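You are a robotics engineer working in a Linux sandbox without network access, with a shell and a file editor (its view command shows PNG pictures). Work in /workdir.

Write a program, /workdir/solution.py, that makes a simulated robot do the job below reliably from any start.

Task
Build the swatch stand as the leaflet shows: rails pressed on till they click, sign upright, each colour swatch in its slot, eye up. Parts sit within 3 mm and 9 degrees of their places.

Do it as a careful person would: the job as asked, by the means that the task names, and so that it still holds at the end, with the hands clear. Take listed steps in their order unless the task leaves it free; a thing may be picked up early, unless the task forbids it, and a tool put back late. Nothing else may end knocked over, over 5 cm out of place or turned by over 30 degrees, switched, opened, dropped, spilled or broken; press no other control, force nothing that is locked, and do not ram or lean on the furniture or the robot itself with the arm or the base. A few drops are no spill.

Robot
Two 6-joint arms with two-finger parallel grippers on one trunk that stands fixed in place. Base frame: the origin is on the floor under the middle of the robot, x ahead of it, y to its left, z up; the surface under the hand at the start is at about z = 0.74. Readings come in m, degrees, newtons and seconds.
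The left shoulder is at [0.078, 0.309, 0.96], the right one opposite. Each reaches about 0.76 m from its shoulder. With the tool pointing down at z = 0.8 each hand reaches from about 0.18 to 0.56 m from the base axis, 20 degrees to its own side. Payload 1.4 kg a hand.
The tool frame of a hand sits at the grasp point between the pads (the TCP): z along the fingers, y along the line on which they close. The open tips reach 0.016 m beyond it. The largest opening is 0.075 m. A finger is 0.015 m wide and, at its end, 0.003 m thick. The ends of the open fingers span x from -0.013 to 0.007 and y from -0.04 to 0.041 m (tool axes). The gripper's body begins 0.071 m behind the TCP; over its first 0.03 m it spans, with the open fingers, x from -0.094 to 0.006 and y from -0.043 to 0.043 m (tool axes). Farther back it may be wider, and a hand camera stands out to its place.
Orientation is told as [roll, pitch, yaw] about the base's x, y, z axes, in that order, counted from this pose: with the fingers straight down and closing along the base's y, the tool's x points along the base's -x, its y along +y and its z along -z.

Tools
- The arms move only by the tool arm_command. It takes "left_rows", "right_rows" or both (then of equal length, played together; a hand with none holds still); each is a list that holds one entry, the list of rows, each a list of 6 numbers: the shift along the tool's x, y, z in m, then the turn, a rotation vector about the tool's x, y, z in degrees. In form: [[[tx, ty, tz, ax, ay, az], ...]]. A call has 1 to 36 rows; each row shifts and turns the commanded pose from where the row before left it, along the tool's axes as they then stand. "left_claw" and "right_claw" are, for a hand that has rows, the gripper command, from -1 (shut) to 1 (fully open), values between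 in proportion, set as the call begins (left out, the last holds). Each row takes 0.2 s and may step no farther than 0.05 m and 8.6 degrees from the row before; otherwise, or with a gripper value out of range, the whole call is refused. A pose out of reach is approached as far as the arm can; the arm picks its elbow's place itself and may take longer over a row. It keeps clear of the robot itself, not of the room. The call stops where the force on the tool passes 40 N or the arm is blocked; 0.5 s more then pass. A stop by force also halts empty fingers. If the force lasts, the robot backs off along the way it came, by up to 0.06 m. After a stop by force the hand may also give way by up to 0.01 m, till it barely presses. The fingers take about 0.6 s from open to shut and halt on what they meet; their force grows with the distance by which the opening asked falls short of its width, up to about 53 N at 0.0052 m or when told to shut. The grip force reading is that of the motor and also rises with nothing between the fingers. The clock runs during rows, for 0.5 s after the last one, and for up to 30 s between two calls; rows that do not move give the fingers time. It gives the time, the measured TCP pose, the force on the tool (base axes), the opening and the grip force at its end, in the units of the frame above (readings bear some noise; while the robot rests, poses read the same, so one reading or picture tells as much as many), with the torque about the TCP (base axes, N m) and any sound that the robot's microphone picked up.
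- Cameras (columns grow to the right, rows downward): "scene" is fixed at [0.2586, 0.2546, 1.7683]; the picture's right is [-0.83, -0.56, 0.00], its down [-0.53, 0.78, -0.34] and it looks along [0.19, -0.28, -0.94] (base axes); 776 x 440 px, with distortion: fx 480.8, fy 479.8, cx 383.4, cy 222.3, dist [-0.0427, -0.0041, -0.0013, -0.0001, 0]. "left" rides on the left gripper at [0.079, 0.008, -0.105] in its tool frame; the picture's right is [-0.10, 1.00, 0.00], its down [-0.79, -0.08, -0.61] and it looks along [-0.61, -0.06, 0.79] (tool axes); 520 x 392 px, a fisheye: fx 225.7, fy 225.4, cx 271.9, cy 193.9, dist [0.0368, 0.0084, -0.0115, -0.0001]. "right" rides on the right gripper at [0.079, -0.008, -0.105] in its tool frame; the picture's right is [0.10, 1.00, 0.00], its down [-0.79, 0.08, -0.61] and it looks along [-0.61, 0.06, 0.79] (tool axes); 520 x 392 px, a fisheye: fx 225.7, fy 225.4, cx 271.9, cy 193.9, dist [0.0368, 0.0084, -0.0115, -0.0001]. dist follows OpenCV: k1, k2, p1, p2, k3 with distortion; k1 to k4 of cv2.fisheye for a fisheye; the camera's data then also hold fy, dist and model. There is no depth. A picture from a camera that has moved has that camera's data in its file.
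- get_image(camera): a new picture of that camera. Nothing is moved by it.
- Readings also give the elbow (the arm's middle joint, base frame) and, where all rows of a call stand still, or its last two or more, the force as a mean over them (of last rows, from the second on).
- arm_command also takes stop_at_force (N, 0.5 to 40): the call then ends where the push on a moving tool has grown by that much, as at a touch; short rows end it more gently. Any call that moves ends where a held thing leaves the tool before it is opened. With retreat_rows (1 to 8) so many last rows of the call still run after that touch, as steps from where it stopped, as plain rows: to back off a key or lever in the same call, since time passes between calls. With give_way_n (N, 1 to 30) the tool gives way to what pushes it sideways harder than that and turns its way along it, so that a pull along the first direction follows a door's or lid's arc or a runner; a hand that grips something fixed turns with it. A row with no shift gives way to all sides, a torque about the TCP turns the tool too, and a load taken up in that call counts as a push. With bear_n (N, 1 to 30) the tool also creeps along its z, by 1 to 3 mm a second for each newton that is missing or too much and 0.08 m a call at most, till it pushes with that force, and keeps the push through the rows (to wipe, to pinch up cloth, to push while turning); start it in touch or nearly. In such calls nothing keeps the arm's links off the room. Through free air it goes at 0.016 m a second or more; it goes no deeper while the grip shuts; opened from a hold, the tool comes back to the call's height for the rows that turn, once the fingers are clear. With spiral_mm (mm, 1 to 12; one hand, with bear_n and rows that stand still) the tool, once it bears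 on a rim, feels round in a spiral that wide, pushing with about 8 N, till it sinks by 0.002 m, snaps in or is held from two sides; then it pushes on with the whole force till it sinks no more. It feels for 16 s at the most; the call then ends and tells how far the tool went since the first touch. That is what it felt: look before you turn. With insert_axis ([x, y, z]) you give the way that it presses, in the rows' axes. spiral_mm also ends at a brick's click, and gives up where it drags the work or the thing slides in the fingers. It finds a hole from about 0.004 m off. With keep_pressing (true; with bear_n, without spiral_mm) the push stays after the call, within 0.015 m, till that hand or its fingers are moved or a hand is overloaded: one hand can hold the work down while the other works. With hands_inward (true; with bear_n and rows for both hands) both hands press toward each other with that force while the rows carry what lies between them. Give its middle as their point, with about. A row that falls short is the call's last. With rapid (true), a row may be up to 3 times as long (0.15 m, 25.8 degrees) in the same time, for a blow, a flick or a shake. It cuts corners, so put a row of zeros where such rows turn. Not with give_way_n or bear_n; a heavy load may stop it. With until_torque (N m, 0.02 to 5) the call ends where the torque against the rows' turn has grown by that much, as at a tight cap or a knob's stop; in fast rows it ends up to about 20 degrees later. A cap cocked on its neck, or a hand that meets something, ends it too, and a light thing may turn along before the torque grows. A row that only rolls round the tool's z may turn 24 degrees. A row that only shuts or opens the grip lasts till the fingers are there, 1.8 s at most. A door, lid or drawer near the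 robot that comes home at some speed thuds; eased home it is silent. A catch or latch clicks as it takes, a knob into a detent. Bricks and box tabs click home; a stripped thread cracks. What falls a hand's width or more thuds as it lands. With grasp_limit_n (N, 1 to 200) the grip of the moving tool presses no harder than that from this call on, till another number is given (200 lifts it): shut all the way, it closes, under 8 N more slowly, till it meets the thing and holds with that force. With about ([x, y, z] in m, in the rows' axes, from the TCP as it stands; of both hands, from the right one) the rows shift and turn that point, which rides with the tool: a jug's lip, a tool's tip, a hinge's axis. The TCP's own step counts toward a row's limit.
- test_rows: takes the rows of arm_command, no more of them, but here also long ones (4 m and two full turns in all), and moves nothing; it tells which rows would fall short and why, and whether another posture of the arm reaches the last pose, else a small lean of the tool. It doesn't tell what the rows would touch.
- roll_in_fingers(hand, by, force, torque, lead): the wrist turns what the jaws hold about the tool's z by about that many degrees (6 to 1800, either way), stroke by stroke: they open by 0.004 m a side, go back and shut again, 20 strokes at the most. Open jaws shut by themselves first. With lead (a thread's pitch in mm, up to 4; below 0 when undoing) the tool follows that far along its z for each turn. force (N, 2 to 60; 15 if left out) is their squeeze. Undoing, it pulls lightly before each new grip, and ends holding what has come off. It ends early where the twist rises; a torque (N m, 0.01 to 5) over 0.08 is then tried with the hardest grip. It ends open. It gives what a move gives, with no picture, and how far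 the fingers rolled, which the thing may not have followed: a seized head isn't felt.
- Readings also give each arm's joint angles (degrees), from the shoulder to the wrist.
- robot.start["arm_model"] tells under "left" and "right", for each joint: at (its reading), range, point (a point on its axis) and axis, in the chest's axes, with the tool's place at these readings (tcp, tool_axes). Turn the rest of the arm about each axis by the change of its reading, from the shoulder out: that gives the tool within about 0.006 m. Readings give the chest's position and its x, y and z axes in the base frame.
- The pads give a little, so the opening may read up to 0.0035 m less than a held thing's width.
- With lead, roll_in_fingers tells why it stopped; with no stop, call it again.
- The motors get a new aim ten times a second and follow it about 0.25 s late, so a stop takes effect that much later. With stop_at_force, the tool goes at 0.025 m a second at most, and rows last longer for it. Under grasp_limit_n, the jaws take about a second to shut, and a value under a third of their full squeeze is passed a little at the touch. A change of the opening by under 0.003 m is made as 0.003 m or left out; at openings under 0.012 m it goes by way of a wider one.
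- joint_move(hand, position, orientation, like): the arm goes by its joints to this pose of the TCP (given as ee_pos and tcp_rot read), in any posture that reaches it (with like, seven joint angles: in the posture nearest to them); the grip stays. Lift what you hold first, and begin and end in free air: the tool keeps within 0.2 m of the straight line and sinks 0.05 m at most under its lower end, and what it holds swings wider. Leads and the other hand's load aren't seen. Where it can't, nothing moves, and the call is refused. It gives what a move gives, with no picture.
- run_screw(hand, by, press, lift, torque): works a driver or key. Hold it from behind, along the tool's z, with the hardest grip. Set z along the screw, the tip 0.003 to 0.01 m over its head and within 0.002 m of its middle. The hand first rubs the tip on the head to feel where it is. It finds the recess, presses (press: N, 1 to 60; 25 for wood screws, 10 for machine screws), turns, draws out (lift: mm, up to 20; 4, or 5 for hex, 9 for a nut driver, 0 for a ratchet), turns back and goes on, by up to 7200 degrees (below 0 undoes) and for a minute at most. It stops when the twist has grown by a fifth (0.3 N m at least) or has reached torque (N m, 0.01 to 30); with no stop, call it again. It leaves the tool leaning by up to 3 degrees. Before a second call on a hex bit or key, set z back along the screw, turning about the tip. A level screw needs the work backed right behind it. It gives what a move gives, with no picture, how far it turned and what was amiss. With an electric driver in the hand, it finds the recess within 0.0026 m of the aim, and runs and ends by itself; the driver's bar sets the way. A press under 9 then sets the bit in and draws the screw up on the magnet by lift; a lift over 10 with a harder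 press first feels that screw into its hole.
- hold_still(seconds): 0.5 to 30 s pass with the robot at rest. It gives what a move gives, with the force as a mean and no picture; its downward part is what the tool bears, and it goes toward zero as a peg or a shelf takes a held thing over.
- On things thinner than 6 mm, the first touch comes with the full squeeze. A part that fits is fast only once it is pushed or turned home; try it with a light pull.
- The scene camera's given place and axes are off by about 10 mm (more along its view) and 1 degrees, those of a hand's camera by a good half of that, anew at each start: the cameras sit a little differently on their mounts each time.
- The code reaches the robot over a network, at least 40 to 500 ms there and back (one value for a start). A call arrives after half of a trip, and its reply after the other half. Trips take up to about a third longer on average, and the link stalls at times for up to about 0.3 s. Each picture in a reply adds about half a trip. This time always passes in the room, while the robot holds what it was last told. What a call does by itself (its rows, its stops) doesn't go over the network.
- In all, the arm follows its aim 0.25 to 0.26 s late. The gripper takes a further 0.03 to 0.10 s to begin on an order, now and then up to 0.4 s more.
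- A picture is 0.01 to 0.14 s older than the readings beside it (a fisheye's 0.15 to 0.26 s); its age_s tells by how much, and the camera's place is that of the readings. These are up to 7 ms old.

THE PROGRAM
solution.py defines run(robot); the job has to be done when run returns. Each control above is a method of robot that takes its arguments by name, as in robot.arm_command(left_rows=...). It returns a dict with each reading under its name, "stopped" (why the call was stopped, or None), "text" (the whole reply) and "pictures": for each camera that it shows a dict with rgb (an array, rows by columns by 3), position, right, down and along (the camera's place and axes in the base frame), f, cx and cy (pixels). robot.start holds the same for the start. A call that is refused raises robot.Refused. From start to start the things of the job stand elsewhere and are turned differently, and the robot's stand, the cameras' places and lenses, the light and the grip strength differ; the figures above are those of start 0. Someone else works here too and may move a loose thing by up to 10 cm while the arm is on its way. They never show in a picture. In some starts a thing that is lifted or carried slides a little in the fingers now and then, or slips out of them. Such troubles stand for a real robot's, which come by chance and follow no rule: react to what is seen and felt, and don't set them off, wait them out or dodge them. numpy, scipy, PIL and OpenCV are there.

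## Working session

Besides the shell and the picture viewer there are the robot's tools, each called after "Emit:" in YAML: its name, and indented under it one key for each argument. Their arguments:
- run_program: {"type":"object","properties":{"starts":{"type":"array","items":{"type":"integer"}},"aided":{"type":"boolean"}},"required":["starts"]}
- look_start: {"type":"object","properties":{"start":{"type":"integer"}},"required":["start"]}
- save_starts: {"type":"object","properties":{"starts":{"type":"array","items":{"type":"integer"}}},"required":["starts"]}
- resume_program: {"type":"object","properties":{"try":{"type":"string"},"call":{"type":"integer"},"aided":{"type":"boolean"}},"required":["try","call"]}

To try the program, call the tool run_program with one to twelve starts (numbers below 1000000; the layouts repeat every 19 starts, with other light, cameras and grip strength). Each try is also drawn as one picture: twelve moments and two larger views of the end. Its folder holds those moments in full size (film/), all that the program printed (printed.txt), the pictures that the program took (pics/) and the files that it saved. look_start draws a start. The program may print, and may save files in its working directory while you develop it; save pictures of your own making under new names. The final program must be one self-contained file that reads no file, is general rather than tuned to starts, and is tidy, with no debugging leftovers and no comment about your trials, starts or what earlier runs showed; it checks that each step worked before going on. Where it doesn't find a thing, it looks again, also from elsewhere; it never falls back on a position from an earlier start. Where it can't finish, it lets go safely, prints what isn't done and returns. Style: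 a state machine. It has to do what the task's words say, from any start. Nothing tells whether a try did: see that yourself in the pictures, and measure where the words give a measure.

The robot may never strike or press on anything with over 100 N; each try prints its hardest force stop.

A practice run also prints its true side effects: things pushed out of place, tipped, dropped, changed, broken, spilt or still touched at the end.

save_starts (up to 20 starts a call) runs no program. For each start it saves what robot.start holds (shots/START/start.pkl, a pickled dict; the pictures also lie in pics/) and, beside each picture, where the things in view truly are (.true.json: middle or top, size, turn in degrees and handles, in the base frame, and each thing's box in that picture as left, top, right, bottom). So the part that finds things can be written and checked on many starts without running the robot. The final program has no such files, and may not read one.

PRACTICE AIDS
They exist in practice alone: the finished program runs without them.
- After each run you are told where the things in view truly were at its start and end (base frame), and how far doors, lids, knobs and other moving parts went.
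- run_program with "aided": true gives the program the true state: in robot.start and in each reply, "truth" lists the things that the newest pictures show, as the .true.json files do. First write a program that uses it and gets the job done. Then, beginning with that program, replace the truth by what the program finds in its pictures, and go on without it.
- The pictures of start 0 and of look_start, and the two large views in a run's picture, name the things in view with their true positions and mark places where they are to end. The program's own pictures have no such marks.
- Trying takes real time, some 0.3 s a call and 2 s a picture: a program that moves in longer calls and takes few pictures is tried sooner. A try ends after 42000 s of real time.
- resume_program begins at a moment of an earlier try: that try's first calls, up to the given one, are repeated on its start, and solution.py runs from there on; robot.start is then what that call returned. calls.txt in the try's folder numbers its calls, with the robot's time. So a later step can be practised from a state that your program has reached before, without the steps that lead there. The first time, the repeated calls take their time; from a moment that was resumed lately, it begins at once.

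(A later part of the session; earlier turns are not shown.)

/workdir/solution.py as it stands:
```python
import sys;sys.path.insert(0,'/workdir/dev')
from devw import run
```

```bash
cd /workdir; grep -n "TROUBLE\|located\|give_up\|grasp pink\|# turn" runs/043_start309/say.txt | cut -c1-200; tail -n 12 runs/041_start309/printed.txt; grep -n "DROP\|TROUBLE" runs/041_start309/say.txt; awk '/grasp pink/{f=1} f' runs/043_start309/say.txt | head -40 | cut -c1-200
```

```text
609:  # grasp pink swatch 0.0 right 20.0 [  0.   14.  180.   20.    0.    8.  778.8]
625:  # TROUBLE the pink swatch is not between the fingers
643:  # located pink swatch 0.61 [ 496.2 -187.7  751.6] -2.45 [ 0.  1. -0.]
653:  # turn None [(np.float32(23.39558), False), (np.float32(24.150537), True)]
655:  # TROUBLE there is no way to take the pink swatch
672:  # located pink swatch 0.72 [ 499.2 -138.3  751.1] -2.42 [-0. -1.  0.]
682:  # turn None [(np.float32(29.888819), False), (np.float32(31.401485), True)]
684:  # grasp pink swatch 29.02 right 54.0 [-18.    3.  180.   20.   24.    1.  744.8]
699:  # TROUBLE the pink swatch is not between the fingers
716:  # located pink swatch 0.0 [ 497.9 -187.9  753.2] -1.79 [ 0.  1. -0.]
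729:  # located pink swatch 0.0 [ 498.1 -187.9  753.3] -1.8 [ 0.  1. -0.]
742:  # located pink swatch 0.0 [ 498.3 -187.8  753.3] -1.77 [ 0.  1. -0.]
756:  # located pink swatch 0.0 [ 498.3 -187.7  753.3] -1.73 [ 0.  1. -0.]
769:  # located pink swatch 0.0 [ 498.3 -187.7  753.4] -1.72 [ 0.  1. -0.]
782:  # located pink swatch 0.0 [ 498.3 -187.8  753.4] -1.72 [ 0.  1. -0.]
795:  # located pink swatch 0.0 [ 498.3 -187.7  753.4] -1.72 [ 0.  1. -0.]
796:== 636 give_up t 1767.4 cpu 88.8
833:  # TROUBLE the tray has moved
103:  # DROP low rail carry [446.1 130.3 822.7]
104:  # TROUBLE the low rail slipped out of the fingers
186:  # DROP middle rail carry [ 491.  -189.3  848.9]
187:  # TROUBLE the middle rail slipped out of the fingers
314:  # DROP high rail carry [596.7 349.7 802.1]
315:  # TROUBLE the high rail slipped out of the fingers
  # grasp pink swatch 0.0 right 20.0 [  0.   14.  180.   20.    0.    8.  778.8]
   537 l to [330. 340. 930.] err [ 0.3 -1.2 -0.6] [ 0.1 -0.  -0. ] F [ 0. -1. -1.] op 0.0
   538 r to [ 479.  -196.2  854.1] err [-1.1  0.6  0.8] [-0.   0.  -0.3] F [-2.  0. -1.] op 20.0
   see 539 tray+ 0.86 OK 857 d [-0.2 -1.  -0.5] [-0.   0.  -0.1]
   see 539 pink swatch 0.04 FAIL 23 d [0. 0. 0.] [0. 0. 0.]
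   540 r to [ 478.7 -196.2  819.1] err [-0.4  0.6 -0. ] [ 0.1 -0.2  0.2] F [-1. -0.  1.] op 20.0
   see 541 tray+ 0.86 OK 818 d [ 0.  -0.2 -0.5] [0.  0.  0.1]
   see 541 pink swatch 0.06 FAIL 33 d [0. 0. 0.] [0. 0. 0.]
   542 r to [ 478.4 -196.2  794.1] err [-1.  -0.8 -2.3] [-0.   0.5  0.1] F [-2. -0.  0.] op 20.0
   see 543 tray+ 0.84 OK 765 d [-0.4  0.3 -0.9] [ 0.2  0.1 -0.1]
   see 543 pink swatch 0.06 FAIL 31 d [0. 0. 0.] [0. 0. 0.]
   544 r to [ 478.4 -196.2  794.1] err [-0.5 -0.  -2.2] [-0.2  0.1  0.2] F [ 0.  0. -1.] op 20.0
   545 r to [ 478.4 -196.2  794.1] err [-2.5 -0.2 -0.8] [ 0.1  0.5 -0.2] F [ 2.  0. -2.] op 20.0
== 545 lift t 1422.4 cpu 35.38
   546 r play  [ 476.  -196.6  793.7] F [1.7, 0.5, -0.2] op 0.0  
   547 r play  [ 475.4 -196.8  793.2] F [3.3, 0.6, -0.6] op 20.0  
  # TROUBLE the pink swatch is not between the fingers
== 547 back_off t 1424.7 cpu 35.38
   548 r to [ 475.8 -214.   840.1] err [ 0.3  0.4 -0.4] [ 0.2 -0.1 -0.2] F [-0.  0. -2.] op 20.0
   549 r to [ 330. -340.  930.] err [-2.8 -0.2  0.4] [-0.2  0.6  0.3] F [ 3. -0.  2.] op 20.0
== 549 search t 1433.5 cpu 35.42
   550 r to [ 409.9 -201.6  896.5] err [ 1.5 -0.5  1. ] [-0.  -0.4 -0.1] F [-2. -0.  0.] op 75.0
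   see 551 tray 0.93 OK 125 d [-0.6 -1.2 -2.4] [-0.1  0.2 -0.1]
   see 551 tray+ 0.93 OK 1081 d [0.1 0.3 0. ] [-0. -0.  0.]
   see 551 plinth+ 0.8 OK 427 d [ 0.2 -0.3  0. ] [-0.  -0.   0.1]
   552 r to [ 450.4 -256.9  896.5] err [-0.3  0.2  0.1] [-0.3  0.1 -0.2] F [-2.  2.  0.] op 75.0
   see 553 tray 0.92 OK 77 d [ 0.1 -1.4 -2.8] [-0.2  0.2 -0.1]
   see 553 tray+ 0.86 OK 688 d [ 0.4 -0.  -0.1] [ 0.  -0.   0.1]
   see 553 plinth+ 0.78 OK 302 d [-0.3 -0.8 -0.4] [ 0.  -0.1  0.2]
   555 r to [ 437.5 -138.9  896.5] err [-0.5 -2.3 -0.6] [-0.2  0.4  0.3] F [-1. -0. -0.] op 75.0
   see 556 tray 0.0 FAIL 0 d [0. 0. 0.] [0. 0. 0.]
   see 556 tray+ 0.87 OK 606 d [-0.9  1.1 -0.6] [0.1 0.1 0. ]
   see 556 plinth+ 0.84 OK 94 d [0.6 0.1 0. ] [ 0. -0. -0.]
   hunt 556 pink swatch 0.61 [ 496.2 -187.7  751.6] -2.45 up [ 0.  1. -0.]
  # located pink swatch 0.61 [ 496.2 -187.7  751.6] -2.45 [ 0.  1. -0.]
== 556 draw_plinth t 1454.7 cpu 37.94
  # room 26.76 27.46 0.75
== 556 next_part t 1454.7 cpu 38.14
== 556 read_part t 1454.7 cpu 38.14
   558 r to [ 496.5 -176.4  828. ] err [2.8 1.4 0.9] [ 0.4 -0.4 -0.1] F [1. 0. 1.] op 75.0
```

View /workdir/v/a.png

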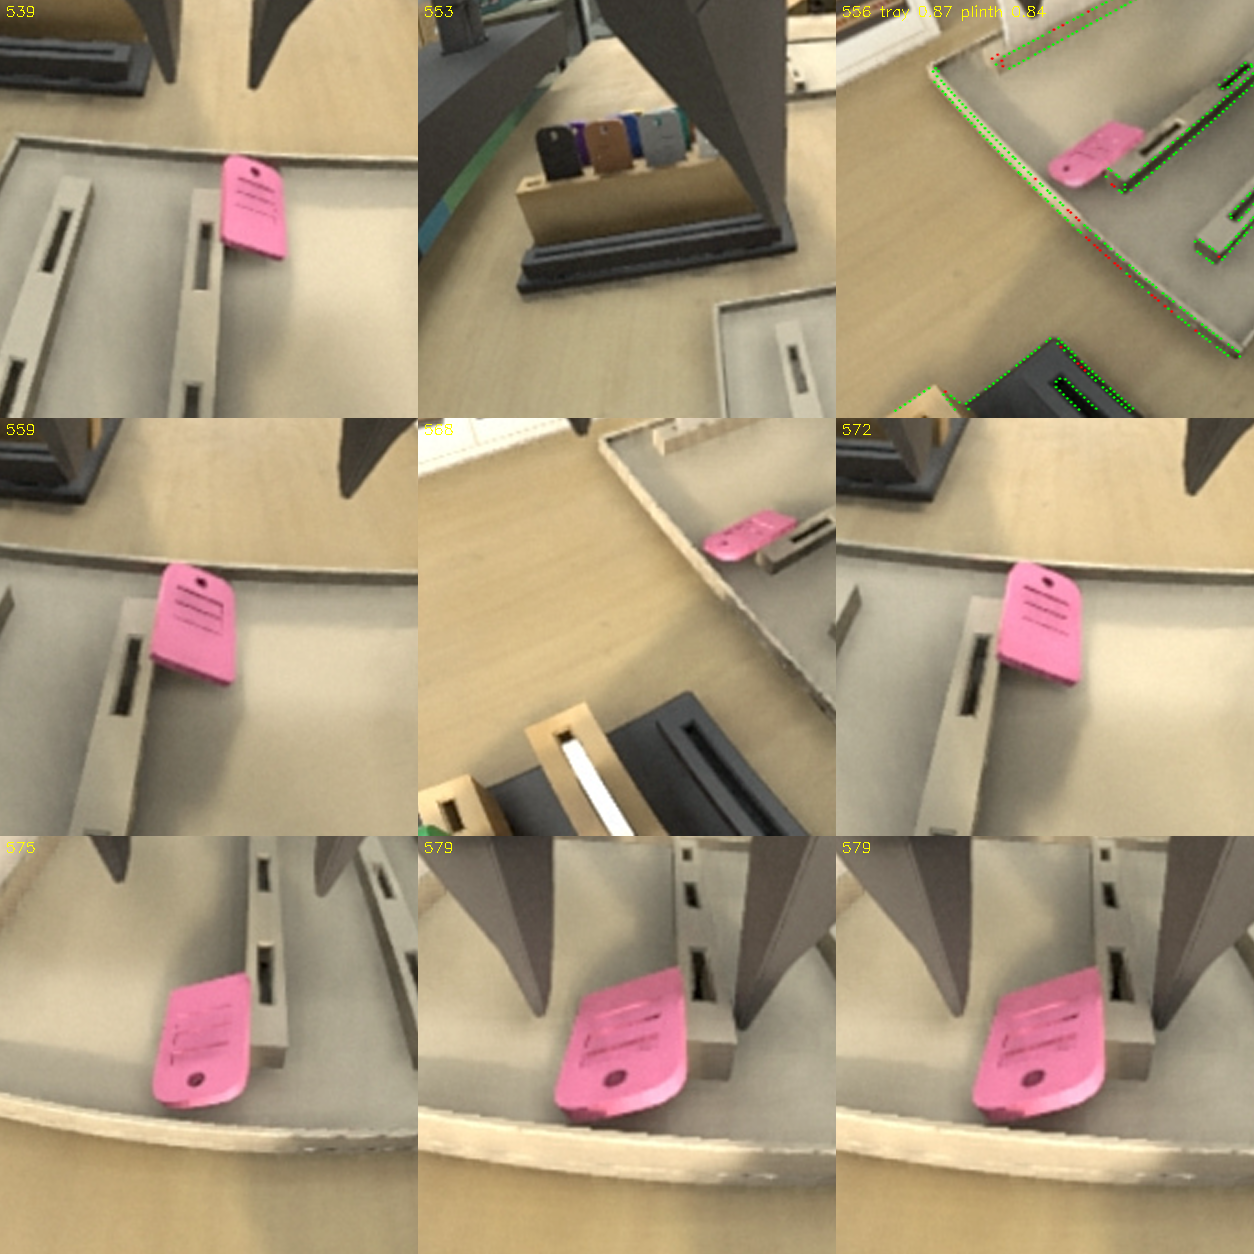

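```bash
cd /workdir; echo "041_start315/ck_0204_check.pk" > dev/resume.txt
```

```text
(no output)
```

Emit:
resume_program:
  try: "041_start315"
  call: 204

```text
start 315: the program ran to its end; ended at 2131 s after 622 calls; force stops 0; side effects: none; picture: runs/044_start315/film.png
truly, at the start (base frame, m): swatch stand plinth middle [0.47, 0.087, 0.753], turned 171.0 degrees; colour swatch middle [0.435, -0.325, 0.769], turned -90.0 degrees; colour swatch middle [0.495, 0.425, 0.769], turned -90.0 degrees; colour swatch middle [0.495, 0.285, 0.769], turned -90.0 degrees; colour swatch middle [0.495, -0.185, 0.769], turned -90.0 degrees; colour swatch middle [0.435, -0.185, 0.769], turned -90.0 degrees; colour swatch middle [0.495, 0.355, 0.769], turned -90.0 degrees; colour swatch middle [0.435, 0.355, 0.769], turned -90.0 degrees; colour swatch middle [0.435, 0.425, 0.769], turned -90.0 degrees; colour swatch middle [0.495, -0.255, 0.769], turned -90.0 degrees; colour swatch middle [0.435, 0.285, 0.769], turned -90.0 degrees; colour swatch middle [0.435, -0.255, 0.769], turned -90.0 degrees; colour swatch middle [0.495, -0.325, 0.769], turned -90.0 degrees; header sign middle [0.62, -0.255, 0.808], turned -90.0 degrees; low rail middle [0.563, 0.358, 0.752], turned 83.0 degrees; middle rail middle [0.532, -0.276, 0.755], turned -94.0 degrees
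truly, at the end (base frame, m): swatch stand plinth middle [0.362, 0.007, 0.753], turned -178.0 degrees; colour swatch middle [0.42, 0.073, 0.784], turned 2.0 degrees; colour swatch middle [0.379, 0.07, 0.784], turned -179.0 degrees; colour swatch middle [0.34, 0.068, 0.784], turned -178.0 degrees; colour swatch middle [0.3, 0.069, 0.784], turned -178.0 degrees; colour swatch middle [0.421, 0.022, 0.8], turned -178.0 degrees; colour swatch middle [0.381, 0.021, 0.8], turned -178.0 degrees; colour swatch middle [0.341, 0.02, 0.8], turned -179.0 degrees; colour swatch middle [0.301, 0.019, 0.8], turned -178.0 degrees; colour swatch middle [0.323, -0.281, 0.755], turned -179.0 degrees; colour swatch middle [0.382, -0.026, 0.816], turned 2.0 degrees; colour swatch middle [0.342, -0.028, 0.816], turned -179.0 degrees; colour swatch middle [0.303, -0.029, 0.816], turned 2.0 degrees; header sign middle [0.365, -0.071, 0.817], turned -178.0 degrees; low rail middle [0.36, 0.069, 0.761], turned 2.0 degrees; middle rail middle [0.361, 0.021, 0.769], turned 2.0 degrees
Not done: white swatch
```

```bash
cd /workdir; echo "041_start317/ck_0233_check.pk" > dev/resume.txt
```

```text
(no output)
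```

Emit:
resume_program:
  try: "041_start317"
  call: 233

```text
start 317: the program ran to its end; ended at 2028 s after 533 calls; force stops 0; side effects: none; picture: runs/045_start317/film.png
truly, at the start (base frame, m): swatch stand plinth middle [0.501, 0.082, 0.753], turned 151.0 degrees; colour swatch middle [0.436, -0.277, 0.769], turned -93.0 degrees; colour swatch middle [0.495, 0.475, 0.769], turned -90.0 degrees; colour swatch middle [0.495, 0.335, 0.769], turned -90.0 degrees; colour swatch middle [0.504, -0.14, 0.769], turned -93.0 degrees; colour swatch middle [0.444, -0.137, 0.769], turned -93.0 degrees; colour swatch middle [0.495, 0.405, 0.769], turned -90.0 degrees; colour swatch middle [0.435, 0.405, 0.769], turned -90.0 degrees; colour swatch middle [0.435, 0.475, 0.769], turned -90.0 degrees; colour swatch middle [0.5, -0.21, 0.769], turned -93.0 degrees; colour swatch middle [0.435, 0.335, 0.769], turned -90.0 degrees; colour swatch middle [0.44, -0.207, 0.769], turned -93.0 degrees; colour swatch middle [0.496, -0.28, 0.769], turned -93.0 degrees; header sign middle [0.625, -0.217, 0.808], turned -93.0 degrees; low rail middle [0.555, 0.405, 0.752], turned -90.0 degrees; middle rail middle [0.56, -0.214, 0.76], turned -93.0 degrees
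truly, at the end (base frame, m): swatch stand plinth middle [0.33, 0.044, 0.753], turned -179.0 degrees; colour swatch middle [0.388, 0.108, 0.784], turned -179.0 degrees; colour swatch middle [0.348, 0.107, 0.784], turned -179.0 degrees; colour swatch middle [0.309, 0.106, 0.784], turned -178.0 degrees; colour swatch middle [0.269, 0.105, 0.784], turned -178.0 degrees; colour swatch middle [0.389, 0.059, 0.8], turned -179.0 degrees; colour swatch middle [0.349, 0.056, 0.8], turned -179.0 degrees; colour swatch middle [0.309, 0.056, 0.8], turned -179.0 degrees; colour swatch middle [0.269, 0.055, 0.8], turned -179.0 degrees; colour swatch middle [0.39, 0.012, 0.816], turned -179.0 degrees; colour swatch middle [0.35, 0.011, 0.816], turned -179.0 degrees; colour swatch middle [0.311, 0.01, 0.816], turned -179.0 degrees; colour swatch middle [0.271, 0.009, 0.816], turned -179.0 degrees; header sign middle [0.332, -0.034, 0.817], turned -179.0 degrees; low rail middle [0.328, 0.106, 0.761], turned -178.0 degrees; middle rail middle [0.329, 0.058, 0.769], turned -179.0 degrees
```

```bash
cd /workdir; rm dev/resume.txt; grep -n "TROUBLE\|located\|give_up\|# turn" runs/04[45]_*/say.txt | cut -c1-200
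```

```text
runs/044_start315/say.txt:40:  # TROUBLE the white swatch is not to be seen in the fingers
runs/044_start315/say.txt:67:  # TROUBLE the white swatch is not to be seen in the fingers
runs/044_start315/say.txt:94:  # TROUBLE the white swatch is not to be seen in the fingers
runs/044_start315/say.txt:167:  # TROUBLE the white swatch is not in its place
runs/044_start315/say.txt:183:  # located white swatch 0.0 [412.2 -26.6 791.1] -178.51 [ 0. -0.  1.]
runs/044_start315/say.txt:197:  # located white swatch 0.0 [412.  -26.7 791.2] -178.47 [ 0. -0.  1.]
runs/044_start315/say.txt:211:  # located white swatch 0.61 [401.7 -27.8 781. ] -179.19 [0.3 0.  0.9]
runs/044_start315/say.txt:281:  # TROUBLE the white swatch does not go in
runs/044_start315/say.txt:333:  # TROUBLE the white swatch does not go in
runs/044_start315/say.txt:386:  # TROUBLE the white swatch does not go in
runs/044_start315/say.txt:441:  # TROUBLE the white swatch does not go in
runs/044_start315/say.txt:496:  # TROUBLE the white swatch does not go in
runs/044_start315/say.txt:501:== 425 give_up t 1243.3 cpu 35.36
runs/045_start317/say.txt:693:  # TROUBLE the pink swatch does not go in
runs/045_start317/say.txt:785:  # TROUBLE the pink swatch does not go in
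```

View /workdir/v/a.png

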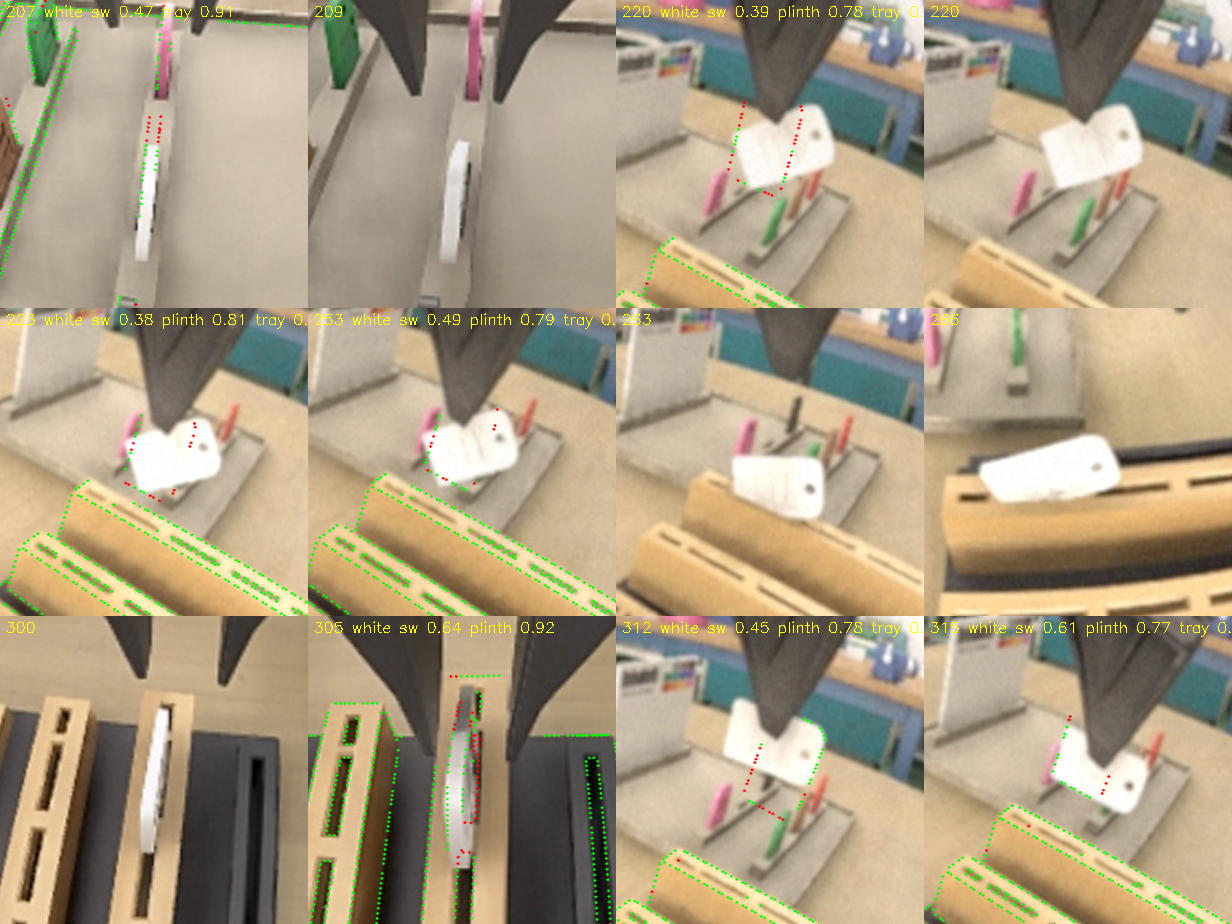

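```bash
cd /workdir; cat dev/mk.py; cp -r src v/src_046; python3 dev/mk.py; wc solution.py; python3 -m pyflakes solution.py 2>/dev/null; python3 -c "import solution"; grep -n "note\|self.info\|print(\|open(\|#" solution.py | cut -c1-160; tail -n 32 solution.py; cp solution.py v/solution_046.py
```

```text
"""builds the self-contained program"""
import re,sys
a,b,c=[open(f'/workdir/src/{n}.py').read() for n in('a_base','b_rig','c_job')]
b=b.split('\n',1)[1];c=c.split('\n',1)[1]
t=a.rstrip()+'\n\n'+b.rstrip()+'\n\n'+c.rstrip()+'\n'
t=re.sub(r'    def note\(self, \*words\):\n        pass\n\n','',t)
t=re.sub(r'    def step\(self, state\):\n        return state\(\)\n\n','',t)
t=''.join(l for l in t.splitlines(True) if not l.strip().startswith(('self.note(','self.info =')))
t=t.replace('self.step(state)','state()').replace('def run(self, state=None):\n        state = state or self.calibrate','def run(self):\n        state = self.calibrate')
t+='\n\ndef run(robot):\n    Job(robot).run()\n'
compile(t,'s','exec');assert 'note(' not in t
open(sys.argv[1] if len(sys.argv)>1 else '/workdir/solution.py','w').write(t);print(len(t.splitlines()),'lines')
2123 lines
  2123  12941 106833 solution.py
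19:# ---------------------------------------------------------------- geometry
106:# ---------------------------------------------------------------- estimation
177:# ---------------------------------------------------------------- arms
321:# ---------------------------------------------------------------- parts
468:# ---------------------------------------------------------------- vision
766:                information, weight = self.information(quality / (1 + ((wanted - self.slope @ step) / scale) ** 2))
1014:# ---------------------------------------------------------------- moving and looking
1326:# ---------------------------------------------------------------- the job
1406:    # ------------------------------------------------------------ finding things
1598:    # ------------------------------------------------------------ setting the plinth
1706:    # ------------------------------------------------------------ taking parts
1921:    # ------------------------------------------------------------ placing parts
2061:    # ------------------------------------------------------------ ending and recovering
2119:            print("Not done:", ", ".join(part.name for part in self.left_out + self.todo) or "everything")
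        for arm in sorted(self.arms, key=lambda arm: bool(arm.held)):
            if self.troubles > 1:
                self.belief.fade(arm.block[:12], 0.9, np.r_[OFFSET_SIGMA, SAG_SIGMA])
            if arm.held:
                self.move(arm, self.within_reach(arm, shifted(arm.T, 50 * UP)), pace=15)
            elif clearance(apply(arm.T, gripper_points(round(arm.opening))), self.scene) < 20:
                self.move(arm, self.within_reach(arm, shifted(arm.T, -50 * arm.T[:3, 2])), pace=15)
            self.park(arm)
        if self.troubles > PATIENCE:
            return self.give_up
        for arm in self.arms:
            if arm.held and arm.held.kind == "rail" and self.troubles % 3 == 0:
                self.lost.append(self.put_on_table(arm))
        return self.search if self.todo or self.done else self.find_trays

    def run(self):
        state = self.calibrate
        while state:
            try:
                state = state()
            except (Trouble, self.robot.Refused) as trouble:
                self.troubles += 1
                lost = getattr(trouble, "lost", None)
                if lost and lost.parent not in self.arms and lost not in self.lost:
                    self.lost.append(lost)
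                state = self.back_off if self.troubles <= PATIENCE + 3 else None
        if self.left_out or self.todo or not self.done:
            print("Not done:", ", ".join(part.name for part in self.left_out + self.todo) or "everything")


def run(robot):
    Job(robot).run()
```

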